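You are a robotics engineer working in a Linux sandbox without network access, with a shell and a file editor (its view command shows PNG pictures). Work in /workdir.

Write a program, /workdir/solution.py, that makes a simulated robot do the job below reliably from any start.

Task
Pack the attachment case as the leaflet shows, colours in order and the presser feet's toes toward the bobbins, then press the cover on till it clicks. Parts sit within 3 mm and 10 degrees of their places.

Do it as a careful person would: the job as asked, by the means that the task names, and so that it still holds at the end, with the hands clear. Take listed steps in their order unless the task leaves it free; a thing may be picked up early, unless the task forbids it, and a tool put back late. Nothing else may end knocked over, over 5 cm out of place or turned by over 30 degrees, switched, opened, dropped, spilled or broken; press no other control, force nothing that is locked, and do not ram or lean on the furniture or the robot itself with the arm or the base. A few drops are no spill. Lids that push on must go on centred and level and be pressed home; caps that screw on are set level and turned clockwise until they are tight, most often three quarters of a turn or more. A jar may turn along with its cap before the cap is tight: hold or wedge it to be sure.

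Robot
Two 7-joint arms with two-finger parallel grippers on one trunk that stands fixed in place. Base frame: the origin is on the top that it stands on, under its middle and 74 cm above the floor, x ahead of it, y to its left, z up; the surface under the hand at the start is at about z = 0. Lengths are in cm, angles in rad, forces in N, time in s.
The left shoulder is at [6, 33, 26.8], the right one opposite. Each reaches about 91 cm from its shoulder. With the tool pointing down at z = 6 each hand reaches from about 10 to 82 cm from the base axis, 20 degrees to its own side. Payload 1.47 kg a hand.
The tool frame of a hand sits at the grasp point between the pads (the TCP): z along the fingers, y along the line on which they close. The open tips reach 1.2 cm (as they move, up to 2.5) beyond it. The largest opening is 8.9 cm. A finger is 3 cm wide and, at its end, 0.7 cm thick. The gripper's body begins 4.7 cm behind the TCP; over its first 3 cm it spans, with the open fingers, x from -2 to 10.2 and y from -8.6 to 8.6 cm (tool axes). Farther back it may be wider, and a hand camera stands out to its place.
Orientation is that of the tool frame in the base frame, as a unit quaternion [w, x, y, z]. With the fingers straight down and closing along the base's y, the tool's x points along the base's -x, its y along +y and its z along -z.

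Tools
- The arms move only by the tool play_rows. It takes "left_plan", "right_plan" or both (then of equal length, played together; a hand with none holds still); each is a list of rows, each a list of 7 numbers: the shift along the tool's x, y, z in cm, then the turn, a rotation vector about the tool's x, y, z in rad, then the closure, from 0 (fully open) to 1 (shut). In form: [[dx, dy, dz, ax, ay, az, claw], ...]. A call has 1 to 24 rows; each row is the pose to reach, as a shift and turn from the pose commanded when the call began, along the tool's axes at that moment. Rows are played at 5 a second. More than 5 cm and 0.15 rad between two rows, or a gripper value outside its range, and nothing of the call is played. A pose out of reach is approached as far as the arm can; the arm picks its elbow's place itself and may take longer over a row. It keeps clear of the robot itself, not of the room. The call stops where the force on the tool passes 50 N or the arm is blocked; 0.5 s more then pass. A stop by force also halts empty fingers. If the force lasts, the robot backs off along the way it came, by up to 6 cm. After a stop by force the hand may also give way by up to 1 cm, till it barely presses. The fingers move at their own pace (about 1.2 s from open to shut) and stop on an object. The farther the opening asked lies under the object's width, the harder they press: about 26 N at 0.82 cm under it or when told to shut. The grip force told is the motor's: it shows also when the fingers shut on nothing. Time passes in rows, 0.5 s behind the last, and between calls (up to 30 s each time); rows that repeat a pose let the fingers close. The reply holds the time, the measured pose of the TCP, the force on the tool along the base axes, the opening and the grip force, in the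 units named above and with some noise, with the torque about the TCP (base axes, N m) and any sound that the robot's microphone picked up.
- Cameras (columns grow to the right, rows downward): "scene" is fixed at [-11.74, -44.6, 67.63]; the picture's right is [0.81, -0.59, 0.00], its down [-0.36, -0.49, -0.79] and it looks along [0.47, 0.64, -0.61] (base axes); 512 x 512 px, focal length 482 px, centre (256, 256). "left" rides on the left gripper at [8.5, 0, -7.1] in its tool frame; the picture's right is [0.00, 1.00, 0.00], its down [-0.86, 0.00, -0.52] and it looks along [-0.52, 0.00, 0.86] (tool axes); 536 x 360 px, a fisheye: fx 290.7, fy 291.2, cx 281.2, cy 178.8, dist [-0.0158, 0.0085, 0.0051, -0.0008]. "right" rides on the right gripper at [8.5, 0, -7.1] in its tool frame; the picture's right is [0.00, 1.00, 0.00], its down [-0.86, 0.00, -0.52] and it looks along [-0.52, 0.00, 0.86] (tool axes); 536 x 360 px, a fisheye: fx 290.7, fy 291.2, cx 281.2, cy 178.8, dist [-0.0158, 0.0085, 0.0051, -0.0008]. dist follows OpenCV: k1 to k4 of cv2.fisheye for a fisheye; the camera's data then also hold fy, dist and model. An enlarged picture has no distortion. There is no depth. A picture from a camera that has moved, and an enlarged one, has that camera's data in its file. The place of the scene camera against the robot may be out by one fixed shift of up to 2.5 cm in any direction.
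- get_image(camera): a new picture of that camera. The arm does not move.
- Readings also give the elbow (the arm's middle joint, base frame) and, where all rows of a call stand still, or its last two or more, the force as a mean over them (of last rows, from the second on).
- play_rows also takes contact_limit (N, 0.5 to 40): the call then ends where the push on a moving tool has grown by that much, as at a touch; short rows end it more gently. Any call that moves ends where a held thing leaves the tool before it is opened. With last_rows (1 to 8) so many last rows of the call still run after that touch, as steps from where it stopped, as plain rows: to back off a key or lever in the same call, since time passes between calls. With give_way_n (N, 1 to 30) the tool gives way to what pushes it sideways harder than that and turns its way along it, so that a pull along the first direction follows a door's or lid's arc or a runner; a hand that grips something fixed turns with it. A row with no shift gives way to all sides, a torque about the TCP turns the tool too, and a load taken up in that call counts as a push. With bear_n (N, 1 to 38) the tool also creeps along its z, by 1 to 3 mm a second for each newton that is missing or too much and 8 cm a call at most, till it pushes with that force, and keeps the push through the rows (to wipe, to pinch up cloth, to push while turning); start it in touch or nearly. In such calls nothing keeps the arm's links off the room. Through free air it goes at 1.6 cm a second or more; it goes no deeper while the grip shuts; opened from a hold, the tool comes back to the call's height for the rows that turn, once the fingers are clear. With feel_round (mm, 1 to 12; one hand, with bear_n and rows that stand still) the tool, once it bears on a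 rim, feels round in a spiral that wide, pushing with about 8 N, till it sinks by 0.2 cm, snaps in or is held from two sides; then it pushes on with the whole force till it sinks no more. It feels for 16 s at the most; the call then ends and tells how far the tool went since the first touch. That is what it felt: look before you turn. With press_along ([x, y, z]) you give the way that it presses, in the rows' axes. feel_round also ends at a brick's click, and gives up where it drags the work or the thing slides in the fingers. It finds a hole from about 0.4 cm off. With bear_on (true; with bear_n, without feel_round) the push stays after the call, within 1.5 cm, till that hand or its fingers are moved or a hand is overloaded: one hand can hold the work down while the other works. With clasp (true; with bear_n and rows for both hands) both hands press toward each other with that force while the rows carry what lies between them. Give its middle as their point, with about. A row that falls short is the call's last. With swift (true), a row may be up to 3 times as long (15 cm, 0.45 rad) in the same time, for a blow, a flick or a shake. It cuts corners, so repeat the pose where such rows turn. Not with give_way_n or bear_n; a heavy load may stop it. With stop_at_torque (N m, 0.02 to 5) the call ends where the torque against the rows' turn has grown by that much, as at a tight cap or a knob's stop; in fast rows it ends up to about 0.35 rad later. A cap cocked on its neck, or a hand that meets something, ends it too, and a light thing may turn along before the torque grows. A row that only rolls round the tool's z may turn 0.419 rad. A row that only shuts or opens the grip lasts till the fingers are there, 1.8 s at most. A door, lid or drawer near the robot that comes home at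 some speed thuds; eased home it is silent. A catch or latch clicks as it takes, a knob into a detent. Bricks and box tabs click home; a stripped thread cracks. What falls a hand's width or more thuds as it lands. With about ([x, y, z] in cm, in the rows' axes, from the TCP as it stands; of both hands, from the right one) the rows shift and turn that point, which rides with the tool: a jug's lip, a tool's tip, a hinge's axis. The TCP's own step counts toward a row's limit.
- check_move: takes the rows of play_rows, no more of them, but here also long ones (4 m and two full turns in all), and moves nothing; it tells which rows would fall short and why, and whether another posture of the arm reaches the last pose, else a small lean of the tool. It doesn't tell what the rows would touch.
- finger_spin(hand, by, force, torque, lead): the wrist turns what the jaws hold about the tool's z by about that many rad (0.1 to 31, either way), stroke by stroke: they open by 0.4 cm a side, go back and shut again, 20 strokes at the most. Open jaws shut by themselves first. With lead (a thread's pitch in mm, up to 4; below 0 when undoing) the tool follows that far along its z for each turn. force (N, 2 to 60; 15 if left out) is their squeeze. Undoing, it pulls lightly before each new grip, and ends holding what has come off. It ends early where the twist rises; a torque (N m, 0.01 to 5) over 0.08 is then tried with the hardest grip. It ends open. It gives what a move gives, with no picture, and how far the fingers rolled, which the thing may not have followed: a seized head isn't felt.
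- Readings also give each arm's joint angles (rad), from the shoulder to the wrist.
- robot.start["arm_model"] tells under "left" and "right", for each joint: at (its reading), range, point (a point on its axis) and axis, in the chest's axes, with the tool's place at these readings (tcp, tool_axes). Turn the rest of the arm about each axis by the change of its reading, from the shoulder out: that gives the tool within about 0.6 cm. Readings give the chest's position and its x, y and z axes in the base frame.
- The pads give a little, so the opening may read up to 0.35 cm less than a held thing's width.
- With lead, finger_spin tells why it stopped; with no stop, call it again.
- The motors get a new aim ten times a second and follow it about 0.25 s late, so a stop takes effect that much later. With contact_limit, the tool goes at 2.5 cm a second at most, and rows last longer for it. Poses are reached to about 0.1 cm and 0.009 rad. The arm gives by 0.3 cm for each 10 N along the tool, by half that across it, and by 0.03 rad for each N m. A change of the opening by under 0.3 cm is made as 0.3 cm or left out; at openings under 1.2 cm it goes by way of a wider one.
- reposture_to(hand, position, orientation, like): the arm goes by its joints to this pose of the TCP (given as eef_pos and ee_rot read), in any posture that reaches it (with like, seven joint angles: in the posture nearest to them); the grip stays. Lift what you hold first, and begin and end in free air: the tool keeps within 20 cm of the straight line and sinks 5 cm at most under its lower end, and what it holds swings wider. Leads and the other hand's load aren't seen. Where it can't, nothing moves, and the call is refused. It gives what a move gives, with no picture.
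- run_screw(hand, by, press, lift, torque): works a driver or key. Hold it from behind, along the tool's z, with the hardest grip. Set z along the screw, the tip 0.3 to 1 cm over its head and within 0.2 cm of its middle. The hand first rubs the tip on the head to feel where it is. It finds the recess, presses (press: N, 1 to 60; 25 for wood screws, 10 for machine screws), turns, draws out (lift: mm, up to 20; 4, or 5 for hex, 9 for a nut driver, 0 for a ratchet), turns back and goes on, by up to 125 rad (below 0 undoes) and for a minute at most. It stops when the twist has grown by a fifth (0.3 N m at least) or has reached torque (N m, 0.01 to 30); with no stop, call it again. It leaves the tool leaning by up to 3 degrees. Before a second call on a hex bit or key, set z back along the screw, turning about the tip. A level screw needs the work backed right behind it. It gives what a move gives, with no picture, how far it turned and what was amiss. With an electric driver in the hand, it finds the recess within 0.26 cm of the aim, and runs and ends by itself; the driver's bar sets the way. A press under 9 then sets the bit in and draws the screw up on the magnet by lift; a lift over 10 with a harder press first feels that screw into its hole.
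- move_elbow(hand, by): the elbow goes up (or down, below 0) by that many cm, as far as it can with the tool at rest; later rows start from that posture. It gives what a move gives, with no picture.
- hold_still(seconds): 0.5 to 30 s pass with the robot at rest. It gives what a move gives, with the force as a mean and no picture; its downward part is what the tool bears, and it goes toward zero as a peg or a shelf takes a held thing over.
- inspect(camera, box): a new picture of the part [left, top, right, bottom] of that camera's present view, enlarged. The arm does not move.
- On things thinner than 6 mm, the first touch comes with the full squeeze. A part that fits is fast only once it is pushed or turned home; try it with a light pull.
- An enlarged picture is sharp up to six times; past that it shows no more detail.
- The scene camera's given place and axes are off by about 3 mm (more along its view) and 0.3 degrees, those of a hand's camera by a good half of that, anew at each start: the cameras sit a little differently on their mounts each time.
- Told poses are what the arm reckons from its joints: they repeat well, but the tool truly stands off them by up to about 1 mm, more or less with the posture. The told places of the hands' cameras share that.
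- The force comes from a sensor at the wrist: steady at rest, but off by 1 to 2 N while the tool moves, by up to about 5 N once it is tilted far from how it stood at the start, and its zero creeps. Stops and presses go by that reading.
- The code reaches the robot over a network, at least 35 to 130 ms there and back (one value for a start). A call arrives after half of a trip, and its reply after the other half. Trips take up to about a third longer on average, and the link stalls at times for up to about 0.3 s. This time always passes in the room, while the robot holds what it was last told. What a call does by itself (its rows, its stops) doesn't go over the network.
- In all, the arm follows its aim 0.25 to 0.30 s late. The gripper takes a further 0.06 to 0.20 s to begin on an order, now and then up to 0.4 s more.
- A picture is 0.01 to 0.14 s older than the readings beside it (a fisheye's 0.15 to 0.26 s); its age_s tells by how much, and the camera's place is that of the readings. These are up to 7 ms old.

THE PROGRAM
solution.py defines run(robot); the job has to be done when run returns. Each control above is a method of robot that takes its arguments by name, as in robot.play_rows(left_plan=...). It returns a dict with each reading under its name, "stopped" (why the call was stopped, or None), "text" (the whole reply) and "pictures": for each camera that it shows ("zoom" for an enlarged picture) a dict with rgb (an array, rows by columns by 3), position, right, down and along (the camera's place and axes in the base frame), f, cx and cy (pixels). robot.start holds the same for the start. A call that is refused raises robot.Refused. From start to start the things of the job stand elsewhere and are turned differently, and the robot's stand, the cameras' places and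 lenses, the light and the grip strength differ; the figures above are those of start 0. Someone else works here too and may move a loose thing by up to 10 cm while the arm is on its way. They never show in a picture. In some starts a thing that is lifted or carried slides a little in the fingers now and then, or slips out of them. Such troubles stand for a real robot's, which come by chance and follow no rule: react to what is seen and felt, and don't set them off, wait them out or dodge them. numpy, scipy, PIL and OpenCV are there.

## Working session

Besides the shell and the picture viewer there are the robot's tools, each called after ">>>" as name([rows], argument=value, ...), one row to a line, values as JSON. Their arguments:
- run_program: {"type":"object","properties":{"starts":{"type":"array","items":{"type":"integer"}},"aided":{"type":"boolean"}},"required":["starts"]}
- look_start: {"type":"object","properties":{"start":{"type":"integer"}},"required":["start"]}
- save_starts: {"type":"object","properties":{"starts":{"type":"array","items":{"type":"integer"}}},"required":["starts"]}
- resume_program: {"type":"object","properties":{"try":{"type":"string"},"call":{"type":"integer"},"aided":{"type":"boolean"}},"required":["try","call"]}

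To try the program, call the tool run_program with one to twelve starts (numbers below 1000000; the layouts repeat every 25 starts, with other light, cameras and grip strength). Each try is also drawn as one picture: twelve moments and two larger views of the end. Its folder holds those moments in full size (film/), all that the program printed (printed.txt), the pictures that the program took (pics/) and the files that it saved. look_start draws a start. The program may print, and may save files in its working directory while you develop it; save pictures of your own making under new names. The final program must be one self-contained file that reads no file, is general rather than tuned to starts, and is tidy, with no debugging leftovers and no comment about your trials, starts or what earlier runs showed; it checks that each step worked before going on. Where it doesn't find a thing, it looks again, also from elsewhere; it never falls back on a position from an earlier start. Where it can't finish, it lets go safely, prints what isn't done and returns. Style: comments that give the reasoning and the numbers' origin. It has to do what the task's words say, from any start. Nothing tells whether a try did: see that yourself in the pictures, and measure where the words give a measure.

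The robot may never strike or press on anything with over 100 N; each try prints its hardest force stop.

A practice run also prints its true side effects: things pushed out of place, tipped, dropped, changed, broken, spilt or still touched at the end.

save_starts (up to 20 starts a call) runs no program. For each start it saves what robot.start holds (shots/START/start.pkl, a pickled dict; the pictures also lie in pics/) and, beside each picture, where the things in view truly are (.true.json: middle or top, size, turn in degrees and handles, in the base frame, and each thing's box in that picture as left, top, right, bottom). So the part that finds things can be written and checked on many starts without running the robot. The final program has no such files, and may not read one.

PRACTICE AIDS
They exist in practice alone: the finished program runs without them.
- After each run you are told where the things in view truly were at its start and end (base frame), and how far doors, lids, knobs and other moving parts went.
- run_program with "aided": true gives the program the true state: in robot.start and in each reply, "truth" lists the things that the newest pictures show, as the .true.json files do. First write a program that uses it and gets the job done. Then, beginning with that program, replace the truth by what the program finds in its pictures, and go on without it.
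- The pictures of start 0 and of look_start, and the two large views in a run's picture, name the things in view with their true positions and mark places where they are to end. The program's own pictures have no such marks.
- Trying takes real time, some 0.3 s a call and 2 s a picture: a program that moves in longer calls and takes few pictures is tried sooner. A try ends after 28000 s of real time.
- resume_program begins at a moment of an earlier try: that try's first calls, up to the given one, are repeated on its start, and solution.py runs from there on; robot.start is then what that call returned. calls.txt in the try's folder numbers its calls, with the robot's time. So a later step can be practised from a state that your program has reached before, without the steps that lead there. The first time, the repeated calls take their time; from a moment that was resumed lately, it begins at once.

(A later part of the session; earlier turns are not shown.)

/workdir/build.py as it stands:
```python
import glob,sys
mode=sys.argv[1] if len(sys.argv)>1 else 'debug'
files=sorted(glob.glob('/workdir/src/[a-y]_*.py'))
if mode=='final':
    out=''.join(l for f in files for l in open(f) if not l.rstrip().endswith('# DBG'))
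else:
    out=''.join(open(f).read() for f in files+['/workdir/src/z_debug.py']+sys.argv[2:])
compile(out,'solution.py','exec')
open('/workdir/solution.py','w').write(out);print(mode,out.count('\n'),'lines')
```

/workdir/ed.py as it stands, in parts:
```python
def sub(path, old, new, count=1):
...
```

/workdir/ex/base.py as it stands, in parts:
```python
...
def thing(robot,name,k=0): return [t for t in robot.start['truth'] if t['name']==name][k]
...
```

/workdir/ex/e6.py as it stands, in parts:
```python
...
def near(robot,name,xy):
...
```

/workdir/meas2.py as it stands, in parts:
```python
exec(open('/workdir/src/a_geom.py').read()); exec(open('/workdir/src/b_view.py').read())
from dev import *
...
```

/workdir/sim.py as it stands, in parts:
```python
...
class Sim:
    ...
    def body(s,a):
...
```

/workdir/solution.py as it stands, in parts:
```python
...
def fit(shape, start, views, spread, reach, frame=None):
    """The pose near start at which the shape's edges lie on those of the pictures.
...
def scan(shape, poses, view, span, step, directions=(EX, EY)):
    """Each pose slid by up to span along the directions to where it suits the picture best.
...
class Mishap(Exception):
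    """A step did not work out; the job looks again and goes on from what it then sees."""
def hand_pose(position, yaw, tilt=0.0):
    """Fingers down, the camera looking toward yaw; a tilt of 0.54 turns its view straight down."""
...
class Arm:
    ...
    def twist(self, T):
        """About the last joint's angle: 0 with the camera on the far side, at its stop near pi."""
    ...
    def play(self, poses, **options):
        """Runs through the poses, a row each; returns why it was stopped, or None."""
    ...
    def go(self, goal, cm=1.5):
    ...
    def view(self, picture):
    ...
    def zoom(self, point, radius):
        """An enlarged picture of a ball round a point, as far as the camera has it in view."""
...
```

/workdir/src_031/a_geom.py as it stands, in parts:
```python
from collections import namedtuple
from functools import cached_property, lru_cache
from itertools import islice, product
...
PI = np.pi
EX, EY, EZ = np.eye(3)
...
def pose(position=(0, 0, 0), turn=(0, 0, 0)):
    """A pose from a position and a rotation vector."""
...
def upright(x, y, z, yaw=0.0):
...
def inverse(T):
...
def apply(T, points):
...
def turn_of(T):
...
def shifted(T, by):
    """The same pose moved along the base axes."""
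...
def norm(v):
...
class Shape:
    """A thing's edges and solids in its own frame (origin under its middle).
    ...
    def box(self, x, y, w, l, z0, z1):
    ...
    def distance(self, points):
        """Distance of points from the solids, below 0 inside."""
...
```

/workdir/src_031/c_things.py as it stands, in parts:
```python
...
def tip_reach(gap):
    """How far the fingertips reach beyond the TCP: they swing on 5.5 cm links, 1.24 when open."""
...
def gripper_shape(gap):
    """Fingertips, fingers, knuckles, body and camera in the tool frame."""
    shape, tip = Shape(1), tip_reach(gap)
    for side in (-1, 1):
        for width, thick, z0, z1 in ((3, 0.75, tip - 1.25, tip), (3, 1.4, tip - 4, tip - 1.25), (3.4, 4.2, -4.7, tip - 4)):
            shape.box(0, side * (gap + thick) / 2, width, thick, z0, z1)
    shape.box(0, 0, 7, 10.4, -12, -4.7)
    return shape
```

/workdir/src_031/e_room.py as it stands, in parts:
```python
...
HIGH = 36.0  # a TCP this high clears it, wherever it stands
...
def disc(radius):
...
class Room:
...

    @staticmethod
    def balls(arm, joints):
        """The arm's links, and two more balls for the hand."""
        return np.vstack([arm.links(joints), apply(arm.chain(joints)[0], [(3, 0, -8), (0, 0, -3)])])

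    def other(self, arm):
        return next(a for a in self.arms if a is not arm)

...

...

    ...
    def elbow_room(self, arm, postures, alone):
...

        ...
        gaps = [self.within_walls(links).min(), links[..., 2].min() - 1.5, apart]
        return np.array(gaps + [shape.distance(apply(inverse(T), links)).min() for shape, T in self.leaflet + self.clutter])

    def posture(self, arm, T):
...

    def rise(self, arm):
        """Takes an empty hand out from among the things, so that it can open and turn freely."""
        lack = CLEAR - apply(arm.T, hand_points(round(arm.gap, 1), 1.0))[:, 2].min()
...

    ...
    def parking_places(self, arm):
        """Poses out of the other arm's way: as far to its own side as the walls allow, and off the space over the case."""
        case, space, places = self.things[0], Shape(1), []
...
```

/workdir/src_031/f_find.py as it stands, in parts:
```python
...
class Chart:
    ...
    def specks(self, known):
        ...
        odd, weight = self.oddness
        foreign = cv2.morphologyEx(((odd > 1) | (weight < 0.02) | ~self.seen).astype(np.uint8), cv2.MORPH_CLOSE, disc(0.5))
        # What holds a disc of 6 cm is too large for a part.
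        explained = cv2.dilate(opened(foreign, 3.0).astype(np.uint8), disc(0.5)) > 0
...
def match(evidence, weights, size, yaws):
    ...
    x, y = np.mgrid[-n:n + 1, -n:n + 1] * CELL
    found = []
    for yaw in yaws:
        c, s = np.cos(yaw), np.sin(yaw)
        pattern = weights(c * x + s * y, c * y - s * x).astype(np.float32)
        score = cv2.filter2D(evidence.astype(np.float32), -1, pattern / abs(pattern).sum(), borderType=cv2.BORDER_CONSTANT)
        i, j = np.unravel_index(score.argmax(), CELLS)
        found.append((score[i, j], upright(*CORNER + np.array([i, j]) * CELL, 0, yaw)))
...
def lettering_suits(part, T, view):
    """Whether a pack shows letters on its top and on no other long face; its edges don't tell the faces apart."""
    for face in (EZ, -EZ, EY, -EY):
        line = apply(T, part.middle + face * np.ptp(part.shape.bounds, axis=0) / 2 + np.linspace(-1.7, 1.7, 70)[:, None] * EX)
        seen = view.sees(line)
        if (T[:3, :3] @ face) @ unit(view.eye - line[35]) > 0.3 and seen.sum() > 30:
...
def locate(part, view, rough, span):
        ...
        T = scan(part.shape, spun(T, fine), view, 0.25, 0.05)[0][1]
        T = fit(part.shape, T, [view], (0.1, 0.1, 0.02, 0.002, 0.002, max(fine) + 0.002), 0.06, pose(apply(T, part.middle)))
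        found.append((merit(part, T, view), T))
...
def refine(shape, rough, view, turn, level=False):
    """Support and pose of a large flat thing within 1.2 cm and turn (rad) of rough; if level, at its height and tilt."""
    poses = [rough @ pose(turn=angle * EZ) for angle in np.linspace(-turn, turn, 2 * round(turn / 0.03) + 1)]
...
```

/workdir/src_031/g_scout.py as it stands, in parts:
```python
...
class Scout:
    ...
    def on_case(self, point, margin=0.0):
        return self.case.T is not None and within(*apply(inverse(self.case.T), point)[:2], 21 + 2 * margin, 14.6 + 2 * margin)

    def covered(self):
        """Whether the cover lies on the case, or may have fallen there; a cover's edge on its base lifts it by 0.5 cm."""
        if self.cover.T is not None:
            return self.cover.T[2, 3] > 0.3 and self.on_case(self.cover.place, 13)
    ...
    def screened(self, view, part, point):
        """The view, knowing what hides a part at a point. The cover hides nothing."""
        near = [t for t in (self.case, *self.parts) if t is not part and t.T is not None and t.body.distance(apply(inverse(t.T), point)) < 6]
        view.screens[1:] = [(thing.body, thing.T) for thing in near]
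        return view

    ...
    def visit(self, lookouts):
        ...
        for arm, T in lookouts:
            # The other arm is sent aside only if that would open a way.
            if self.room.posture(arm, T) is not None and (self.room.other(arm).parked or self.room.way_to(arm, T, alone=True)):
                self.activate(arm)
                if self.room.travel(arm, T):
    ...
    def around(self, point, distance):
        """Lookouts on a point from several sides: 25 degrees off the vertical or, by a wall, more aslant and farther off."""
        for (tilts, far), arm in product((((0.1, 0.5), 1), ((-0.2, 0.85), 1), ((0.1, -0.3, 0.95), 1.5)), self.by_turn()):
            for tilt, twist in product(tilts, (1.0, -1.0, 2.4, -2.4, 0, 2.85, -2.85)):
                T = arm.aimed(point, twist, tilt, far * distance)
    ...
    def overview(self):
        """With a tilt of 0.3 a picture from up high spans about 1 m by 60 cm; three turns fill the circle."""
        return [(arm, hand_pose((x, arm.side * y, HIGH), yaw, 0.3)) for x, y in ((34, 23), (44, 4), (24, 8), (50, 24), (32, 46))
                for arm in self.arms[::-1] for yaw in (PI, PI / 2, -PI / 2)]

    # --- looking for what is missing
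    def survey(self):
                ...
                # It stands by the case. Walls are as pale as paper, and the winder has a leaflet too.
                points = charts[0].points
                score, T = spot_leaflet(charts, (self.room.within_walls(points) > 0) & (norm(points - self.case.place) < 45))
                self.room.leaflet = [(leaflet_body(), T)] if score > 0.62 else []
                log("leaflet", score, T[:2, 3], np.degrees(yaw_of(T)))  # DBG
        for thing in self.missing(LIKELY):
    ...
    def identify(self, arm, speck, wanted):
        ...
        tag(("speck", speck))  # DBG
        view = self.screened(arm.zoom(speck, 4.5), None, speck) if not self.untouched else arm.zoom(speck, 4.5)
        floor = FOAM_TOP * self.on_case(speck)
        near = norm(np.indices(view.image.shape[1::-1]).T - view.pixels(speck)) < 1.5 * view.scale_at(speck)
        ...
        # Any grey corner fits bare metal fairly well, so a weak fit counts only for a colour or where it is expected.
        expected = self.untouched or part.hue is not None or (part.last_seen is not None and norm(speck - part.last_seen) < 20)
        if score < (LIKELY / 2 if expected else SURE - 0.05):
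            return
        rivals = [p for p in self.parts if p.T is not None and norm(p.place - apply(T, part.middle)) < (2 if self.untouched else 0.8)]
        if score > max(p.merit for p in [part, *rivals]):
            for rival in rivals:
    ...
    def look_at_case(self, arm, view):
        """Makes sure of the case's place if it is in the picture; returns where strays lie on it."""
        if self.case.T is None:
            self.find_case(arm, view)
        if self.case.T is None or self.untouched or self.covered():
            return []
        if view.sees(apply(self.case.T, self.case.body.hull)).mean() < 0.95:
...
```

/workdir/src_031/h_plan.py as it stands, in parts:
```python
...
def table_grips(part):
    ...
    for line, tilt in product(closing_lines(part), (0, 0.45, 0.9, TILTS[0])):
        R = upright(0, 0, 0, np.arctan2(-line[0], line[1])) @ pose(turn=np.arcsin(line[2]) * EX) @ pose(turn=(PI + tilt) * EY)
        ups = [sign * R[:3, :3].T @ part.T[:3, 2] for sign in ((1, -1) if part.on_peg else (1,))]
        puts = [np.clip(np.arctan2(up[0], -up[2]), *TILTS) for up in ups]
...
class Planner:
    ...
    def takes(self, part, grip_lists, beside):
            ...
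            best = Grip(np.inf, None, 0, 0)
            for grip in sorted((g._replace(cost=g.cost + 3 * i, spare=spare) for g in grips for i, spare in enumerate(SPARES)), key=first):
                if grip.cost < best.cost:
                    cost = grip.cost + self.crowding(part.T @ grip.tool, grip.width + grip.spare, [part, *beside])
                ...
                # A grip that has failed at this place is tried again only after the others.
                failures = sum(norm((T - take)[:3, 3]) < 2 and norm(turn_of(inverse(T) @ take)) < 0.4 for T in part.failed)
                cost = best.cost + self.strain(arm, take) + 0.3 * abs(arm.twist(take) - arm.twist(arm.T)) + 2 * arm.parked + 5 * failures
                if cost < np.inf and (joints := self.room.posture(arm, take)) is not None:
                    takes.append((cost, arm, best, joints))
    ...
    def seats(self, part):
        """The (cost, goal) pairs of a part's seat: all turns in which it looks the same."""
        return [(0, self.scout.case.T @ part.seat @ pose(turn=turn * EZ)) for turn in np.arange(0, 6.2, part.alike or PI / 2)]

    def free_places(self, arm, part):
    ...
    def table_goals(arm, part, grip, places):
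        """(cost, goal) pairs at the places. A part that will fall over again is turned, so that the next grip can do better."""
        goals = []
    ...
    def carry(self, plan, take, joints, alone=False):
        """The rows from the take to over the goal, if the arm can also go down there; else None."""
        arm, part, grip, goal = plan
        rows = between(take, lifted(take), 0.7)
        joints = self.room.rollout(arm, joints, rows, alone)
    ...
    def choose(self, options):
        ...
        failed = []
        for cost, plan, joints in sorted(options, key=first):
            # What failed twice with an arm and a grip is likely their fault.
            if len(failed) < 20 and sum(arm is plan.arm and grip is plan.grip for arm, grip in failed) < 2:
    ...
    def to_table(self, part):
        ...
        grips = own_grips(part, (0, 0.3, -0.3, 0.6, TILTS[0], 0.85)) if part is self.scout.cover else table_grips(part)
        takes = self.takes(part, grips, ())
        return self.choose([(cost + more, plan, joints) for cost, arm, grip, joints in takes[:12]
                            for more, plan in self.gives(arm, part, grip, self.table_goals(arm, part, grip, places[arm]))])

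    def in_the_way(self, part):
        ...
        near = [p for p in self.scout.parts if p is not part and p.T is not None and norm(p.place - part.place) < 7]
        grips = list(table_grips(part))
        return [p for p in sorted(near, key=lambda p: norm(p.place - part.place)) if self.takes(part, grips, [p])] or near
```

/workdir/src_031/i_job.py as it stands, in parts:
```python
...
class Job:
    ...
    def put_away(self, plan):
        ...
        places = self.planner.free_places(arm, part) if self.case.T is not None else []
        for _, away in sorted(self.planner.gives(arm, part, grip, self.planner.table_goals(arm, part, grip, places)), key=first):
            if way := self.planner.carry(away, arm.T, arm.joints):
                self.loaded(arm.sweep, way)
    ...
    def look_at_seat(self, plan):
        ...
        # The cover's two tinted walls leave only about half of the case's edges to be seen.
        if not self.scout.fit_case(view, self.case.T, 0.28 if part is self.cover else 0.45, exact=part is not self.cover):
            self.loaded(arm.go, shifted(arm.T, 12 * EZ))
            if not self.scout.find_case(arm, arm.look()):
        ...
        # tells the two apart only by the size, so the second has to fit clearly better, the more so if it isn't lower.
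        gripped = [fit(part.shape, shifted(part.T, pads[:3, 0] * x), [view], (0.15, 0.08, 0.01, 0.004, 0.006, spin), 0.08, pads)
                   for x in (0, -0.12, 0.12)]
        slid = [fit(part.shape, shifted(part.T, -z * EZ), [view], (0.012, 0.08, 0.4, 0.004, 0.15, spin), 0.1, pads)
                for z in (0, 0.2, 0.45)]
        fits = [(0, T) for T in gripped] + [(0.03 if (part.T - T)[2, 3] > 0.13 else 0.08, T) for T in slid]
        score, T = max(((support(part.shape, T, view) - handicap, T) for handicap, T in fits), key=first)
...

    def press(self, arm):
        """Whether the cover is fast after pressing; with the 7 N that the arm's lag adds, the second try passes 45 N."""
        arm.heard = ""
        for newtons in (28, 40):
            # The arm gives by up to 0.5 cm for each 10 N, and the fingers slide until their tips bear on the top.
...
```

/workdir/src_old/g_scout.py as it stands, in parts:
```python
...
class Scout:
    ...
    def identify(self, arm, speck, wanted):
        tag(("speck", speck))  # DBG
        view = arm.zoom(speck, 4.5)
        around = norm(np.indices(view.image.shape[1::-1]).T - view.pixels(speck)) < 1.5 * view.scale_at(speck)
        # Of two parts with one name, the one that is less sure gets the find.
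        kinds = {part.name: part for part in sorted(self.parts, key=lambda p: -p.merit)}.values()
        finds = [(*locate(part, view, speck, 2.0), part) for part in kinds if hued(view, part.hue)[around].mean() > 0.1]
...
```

```bash
cd /workdir && cat > tmp.py <<'EOF'
from ed import *
sub('a_geom.py','from collections import namedtuple\n','''"""Packs the attachment case as its leaflet shows, and presses the cover on until it clicks.

The parts are small, many are bare metal, and a pocket leaves only 0.6 mm of play. So everything is
found by fitting its edges, in three dimensions, to enlarged pictures of the hand cameras:

1. Both hands look round from up high and map the walls, the leaflet, the case, the cover and the parts.
2. An arm that is to work first views the case from all round, to learn how its camera is mounted.
3. Each part is looked at again just before the grip. Over its seat both the case and the part in
   the fingers are measured; it is felt down, let go of, and then seen to sit right.
4. When a last look shows all parts in their seats, the cover is lowered and pressed till it clicks.

A step that goes wrong raises Mishap. The job then empties the hand, looks again and plans from what
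it sees: a part that has moved or fallen is searched for, and one that lies on its side is stood up.
"""

from collections import namedtuple
''')

sub('c_things.py','''    """Fingertips, fingers, knuckles, body and camera in the tool frame."""
    shape, tip = Shape(1), tip_reach(gap)
    for side in (-1, 1):
        for width, thick, z0, z1 in ((3, 0.75, tip - 1.25, tip), (3, 1.4, tip - 4, tip - 1.25), (3.4, 4.2, -4.7, tip - 4)):
            shape.box(0, side * (gap + thick) / 2, width, thick, z0, z1)
''','''    """Fingertips, fingers, knuckles and body in the tool frame."""
    shape, tip = Shape(1), tip_reach(gap)
    finger = (3, 0.75, tip - 1.25, tip), (3, 1.4, tip - 4, tip - 1.25), (3.4, 4.2, -4.7, tip - 4)
    for side, (width, thick, z0, z1) in product((-1, 1), finger):
        shape.box(0, side * (gap + thick) / 2, width, thick, z0, z1)
''')

sub('e_room.py','''        return np.array(gaps + [shape.distance(apply(inverse(T), links)).min() for shape, T in self.leaflet + self.clutter])
''','''        gaps += [shape.distance(apply(inverse(T), links)).min() for shape, T in self.leaflet + self.clutter]
        return np.array(gaps)
''')
sub('e_room.py','''"""Poses out of the other arm's way: as far to its own side as the walls allow, and off the space over the case."""''',
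'''"""Poses out of the other arm's way: as far aside as the walls allow, and off the space over the case."""''')
sub('e_room.py','''    def rise(self, arm):
''','''    @staticmethod
    def rise(arm):
''')

sub('f_find.py','''        foreign = cv2.morphologyEx(((odd > 1) | (weight < 0.02) | ~self.seen).astype(np.uint8), cv2.MORPH_CLOSE, disc(0.5))
''','''        foreign = ((odd > 1) | (weight < 0.02) | ~self.seen).astype(np.uint8)
        foreign = cv2.morphologyEx(foreign, cv2.MORPH_CLOSE, disc(0.5))
''')
sub('f_find.py','''        score = cv2.filter2D(evidence.astype(np.float32), -1, pattern / abs(pattern).sum(), borderType=cv2.BORDER_CONSTANT)
''','''        pattern /= abs(pattern).sum()
        score = cv2.filter2D(evidence.astype(np.float32), -1, pattern, borderType=cv2.BORDER_CONSTANT)
''')
sub('f_find.py','''    for face in (EZ, -EZ, EY, -EY):
        line = apply(T, part.middle + face * np.ptp(part.shape.bounds, axis=0) / 2 + np.linspace(-1.7, 1.7, 70)[:, None] * EX)
''','''    half, along = np.ptp(part.shape.bounds, axis=0) / 2, np.linspace(-1.7, 1.7, 70)[:, None] * EX
    for face in (EZ, -EZ, EY, -EY):
        line = apply(T, part.middle + face * half + along)
''')
sub('f_find.py','''    found = []
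    for _, T in scan(part.shape, spun(rough, coarse), view, span, 0.14)[:3]:
''','''    spread, found = (0.1, 0.1, 0.02, 0.002, 0.002, max(fine) + 0.002), []
    for _, T in scan(part.shape, spun(rough, coarse), view, span, 0.14)[:3]:
''')
sub('f_find.py','''[view], (0.1, 0.1, 0.02, 0.002, 0.002, max(fine) + 0.002), 0.06, pose(apply(T, part.middle)))''','''[view], spread, 0.06, pose(apply(T, part.middle)))''')
sub('f_find.py','''"""Support and pose of a large flat thing within 1.2 cm and turn (rad) of rough; if level, at its height and tilt."""''',
'''"""Support and pose of a large flat thing within 1.2 cm and turn (rad) of rough; level keeps height and tilt."""''')

sub('g_scout.py','''        return self.case.T is not None and within(*apply(inverse(self.case.T), point)[:2], 21 + 2 * margin, 14.6 + 2 * margin)
''','''        if self.case.T is None:
            return False
        return within(*apply(inverse(self.case.T), point)[:2], 21 + 2 * margin, 14.6 + 2 * margin)
''')
sub('g_scout.py','''        """Whether the cover lies on the case, or may have fallen there; a cover's edge on its base lifts it by 0.5 cm."""
''','''        """Whether the cover lies on the case, or may have fallen there; its corners are 13 cm from its middle."""
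        # With one edge on the case's base, its middle is 0.5 cm up.
''')
sub('g_scout.py','''        near = [t for t in (self.case, *self.parts) if t is not part and t.T is not None and t.body.distance(apply(inverse(t.T), point)) < 6]
        view.screens[1:] = [(thing.body, thing.T) for thing in near]
''','''        others = self.room.loose([part, self.cover])
        view.screens[1:] = [(body, T) for body, T in others if body.distance(apply(inverse(T), point)) < 6]
''')
sub('g_scout.py','''            # The other arm is sent aside only if that would open a way.
            if self.room.posture(arm, T) is not None and (self.room.other(arm).parked or self.room.way_to(arm, T, alone=True)):
''','''            if self.room.posture(arm, T) is None:
                continue
            # The other arm is sent aside only if that would open a way.
            if self.room.other(arm).parked or self.room.way_to(arm, T, alone=True):
''')
sub('g_scout.py','''        """Lookouts on a point from several sides: 25 degrees off the vertical or, by a wall, more aslant and farther off."""
        for (tilts, far), arm in product((((0.1, 0.5), 1), ((-0.2, 0.85), 1), ((0.1, -0.3, 0.95), 1.5)), self.by_turn()):
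''','''        """Lookouts on a point from all sides: up to 25 degrees aslant or, by a wall, more so and farther off."""
        rings = ((0.1, 0.5), 1), ((-0.2, 0.85), 1), ((0.1, -0.3, 0.95), 1.5)
        for (tilts, far), arm in product(rings, self.by_turn()):
''')
sub('g_scout.py','''        return [(arm, hand_pose((x, arm.side * y, HIGH), yaw, 0.3)) for x, y in ((34, 23), (44, 4), (24, 8), (50, 24), (32, 46))
                for arm in self.arms[::-1] for yaw in (PI, PI / 2, -PI / 2)]
''','''        stands = (34, 23), (44, 4), (24, 8), (50, 24), (32, 46)
        return [(arm, hand_pose((x, arm.side * y, HIGH), yaw, 0.3))
                for (x, y), arm, yaw in product(stands, self.arms[::-1], (PI, PI / 2, -PI / 2))]
''')
sub('g_scout.py','''                points = charts[0].points
                score, T = spot_leaflet(charts, (self.room.within_walls(points) > 0) & (norm(points - self.case.place) < 45))
''','''                points = charts[0].points
                by_case = (self.room.within_walls(points) > 0) & (norm(points - self.case.place) < 45)
                score, T = spot_leaflet(charts, by_case)
''')
sub('g_scout.py','''        expected = self.untouched or part.hue is not None or (part.last_seen is not None and norm(speck - part.last_seen) < 20)
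        if score < (LIKELY / 2 if expected else SURE - 0.05):
            return
        rivals = [p for p in self.parts if p.T is not None and norm(p.place - apply(T, part.middle)) < (2 if self.untouched else 0.8)]
''','''        expected = self.untouched or (part.last_seen is not None and norm(speck - part.last_seen) < 20)
        if score < (LIKELY / 2 if expected or part.hue is not None else SURE - 0.05):
            return
        # As laid out the parts stand apart; fallen ones may lie against each other.
        middle, apart = apply(T, part.middle), 2 if self.untouched else 0.8
        rivals = [p for p in self.parts if p.T is not None and norm(p.place - middle) < apart]
''')
sub('g_scout.py','''        view = self.screened(arm.zoom(speck, 4.5), None, speck) if not self.untouched else arm.zoom(speck, 4.5)
''','''        view = arm.zoom(speck, 4.5)
        if not self.untouched:
            self.screened(view, None, speck)
''')

sub('h_plan.py','''        R = upright(0, 0, 0, np.arctan2(-line[0], line[1])) @ pose(turn=np.arcsin(line[2]) * EX) @ pose(turn=(PI + tilt) * EY)
''','''        jaws = upright(0, 0, 0, np.arctan2(-line[0], line[1])) @ pose(turn=np.arcsin(line[2]) * EX)
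        R = jaws @ pose(turn=(PI + tilt) * EY)
''')
sub('h_plan.py','''            for grip in sorted((g._replace(cost=g.cost + 3 * i, spare=spare) for g in grips for i, spare in enumerate(SPARES)), key=first):
''','''            grips = [g._replace(cost=g.cost + 3 * i, spare=spare) for g in grips for i, spare in enumerate(SPARES)]
            for grip in sorted(grips, key=first):
''')
sub('h_plan.py','''                failures = sum(norm((T - take)[:3, 3]) < 2 and norm(turn_of(inverse(T) @ take)) < 0.4 for T in part.failed)
                cost = best.cost + self.strain(arm, take) + 0.3 * abs(arm.twist(take) - arm.twist(arm.T)) + 2 * arm.parked + 5 * failures
''','''                offs = [inverse(T) @ take for T in part.failed]
                failures = sum(norm(off[:3, 3]) < 2 and norm(turn_of(off)) < 0.4 for off in offs)
                effort = self.strain(arm, take) + 0.3 * abs(arm.twist(take) - arm.twist(arm.T)) + 2 * arm.parked
                cost = best.cost + effort + 5 * failures
''')
sub('h_plan.py','''        return [(0, self.scout.case.T @ part.seat @ pose(turn=turn * EZ)) for turn in np.arange(0, 6.2, part.alike or PI / 2)]
''','''        turns = np.arange(0, 2 * PI - 0.1, part.alike or PI / 2)
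        return [(0, self.scout.case.T @ part.seat @ pose(turn=turn * EZ)) for turn in turns]
''')
sub('h_plan.py','''"""(cost, goal) pairs at the places. A part that will fall over again is turned, so that the next grip can do better."""''',
'''"""(cost, goal) pairs at the places. A part that will fall over again is turned, for a better next grip."""''')
sub('h_plan.py','''        takes = self.takes(part, grips, ())
        return self.choose([(cost + more, plan, joints) for cost, arm, grip, joints in takes[:12]
                            for more, plan in self.gives(arm, part, grip, self.table_goals(arm, part, grip, places[arm]))])
''','''        options = []
        for cost, arm, grip, joints in self.takes(part, grips, ())[:12]:
            goals = self.table_goals(arm, part, grip, places[arm])
            options += [(cost + more, plan, joints) for more, plan in self.gives(arm, part, grip, goals)]
        return self.choose(options)
''')
sub('h_plan.py','''        grips = list(table_grips(part))
        return [p for p in sorted(near, key=lambda p: norm(p.place - part.place)) if self.takes(part, grips, [p])] or near
''','''        near.sort(key=lambda p: norm(p.place - part.place))
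        grips = list(table_grips(part))
        return [p for p in near if self.takes(part, grips, [p])] or near
''')
sub('h_plan.py','''        for cost, plan, joints in sorted(options, key=first):
''','''        for _, plan, joints in sorted(options, key=first):
            cost = _  # DBG
''')

sub('i_job.py','''        for _, away in sorted(self.planner.gives(arm, part, grip, self.planner.table_goals(arm, part, grip, places)), key=first):
''','''        goals = self.planner.table_goals(arm, part, grip, places)
        for _, away in sorted(self.planner.gives(arm, part, grip, goals), key=first):
''')
sub('i_job.py','''        if not self.scout.fit_case(view, self.case.T, 0.28 if part is self.cover else 0.45, exact=part is not self.cover):
''','''        least, exact = (0.28, False) if part is self.cover else (0.45, True)
        if not self.scout.fit_case(view, self.case.T, least, exact):
''')
sub('i_job.py','''        gripped = [fit(part.shape, shifted(part.T, pads[:3, 0] * x), [view], (0.15, 0.08, 0.01, 0.004, 0.006, spin), 0.08, pads)
                   for x in (0, -0.12, 0.12)]
        slid = [fit(part.shape, shifted(part.T, -z * EZ), [view], (0.012, 0.08, 0.4, 0.004, 0.15, spin), 0.1, pads)
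                for z in (0, 0.2, 0.45)]
''','''        along, lower = (0.15, 0.08, 0.01, 0.004, 0.006, spin), (0.012, 0.08, 0.4, 0.004, 0.15, spin)
        gripped = [fit(part.shape, shifted(part.T, x * pads[:3, 0]), [view], along, 0.08, pads)
                   for x in (0, -0.12, 0.12)]
        slid = [fit(part.shape, shifted(part.T, -z * EZ), [view], lower, 0.1, pads) for z in (0, 0.2, 0.45)]
''')
sub('i_job.py','''    def press(self, arm):
        """Whether the cover is fast after pressing; with the 7 N that the arm's lag adds, the second try passes 45 N."""
        arm.heard = ""
''','''    @staticmethod
    def press(arm):
        """Whether the cover is fast after pressing."""
        arm.heard = ""
        # Push fits take up to 45 N. The arm's lag adds 7 N to a limit, so the second press passes that.
''')
sub('i_job.py','''        arm, part, grip, goal = plan
        on_case = inverse''','''        """Feels the load down into its seat, anew from a fresh look if it lands on the rim, and lets go."""
        arm, part, _, goal = plan
        on_case = inverse''')
EOF
python tmp.py && python build.py final && awk 'length>120' solution.py; python t_unused.py; (timeout 500 python sim.py 0 0 12 14 | tail -20)
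```

```text
final 2450 lines
never loaded: {}
12 0  ok t 311 cpu 11 steps 16 max 3 drops 0 puts 1 failopt 0 parks 4 j3 0.8 top 7.1 mis 0 
14 0  ok t 320 cpu 12 steps 16 max 2 drops 0 puts 1 failopt 0 parks 5 j3 0.7 top 7.3 mis 0 
```

```bash
cd /workdir && python build.py debug
```

```text
debug 2518 lines
```

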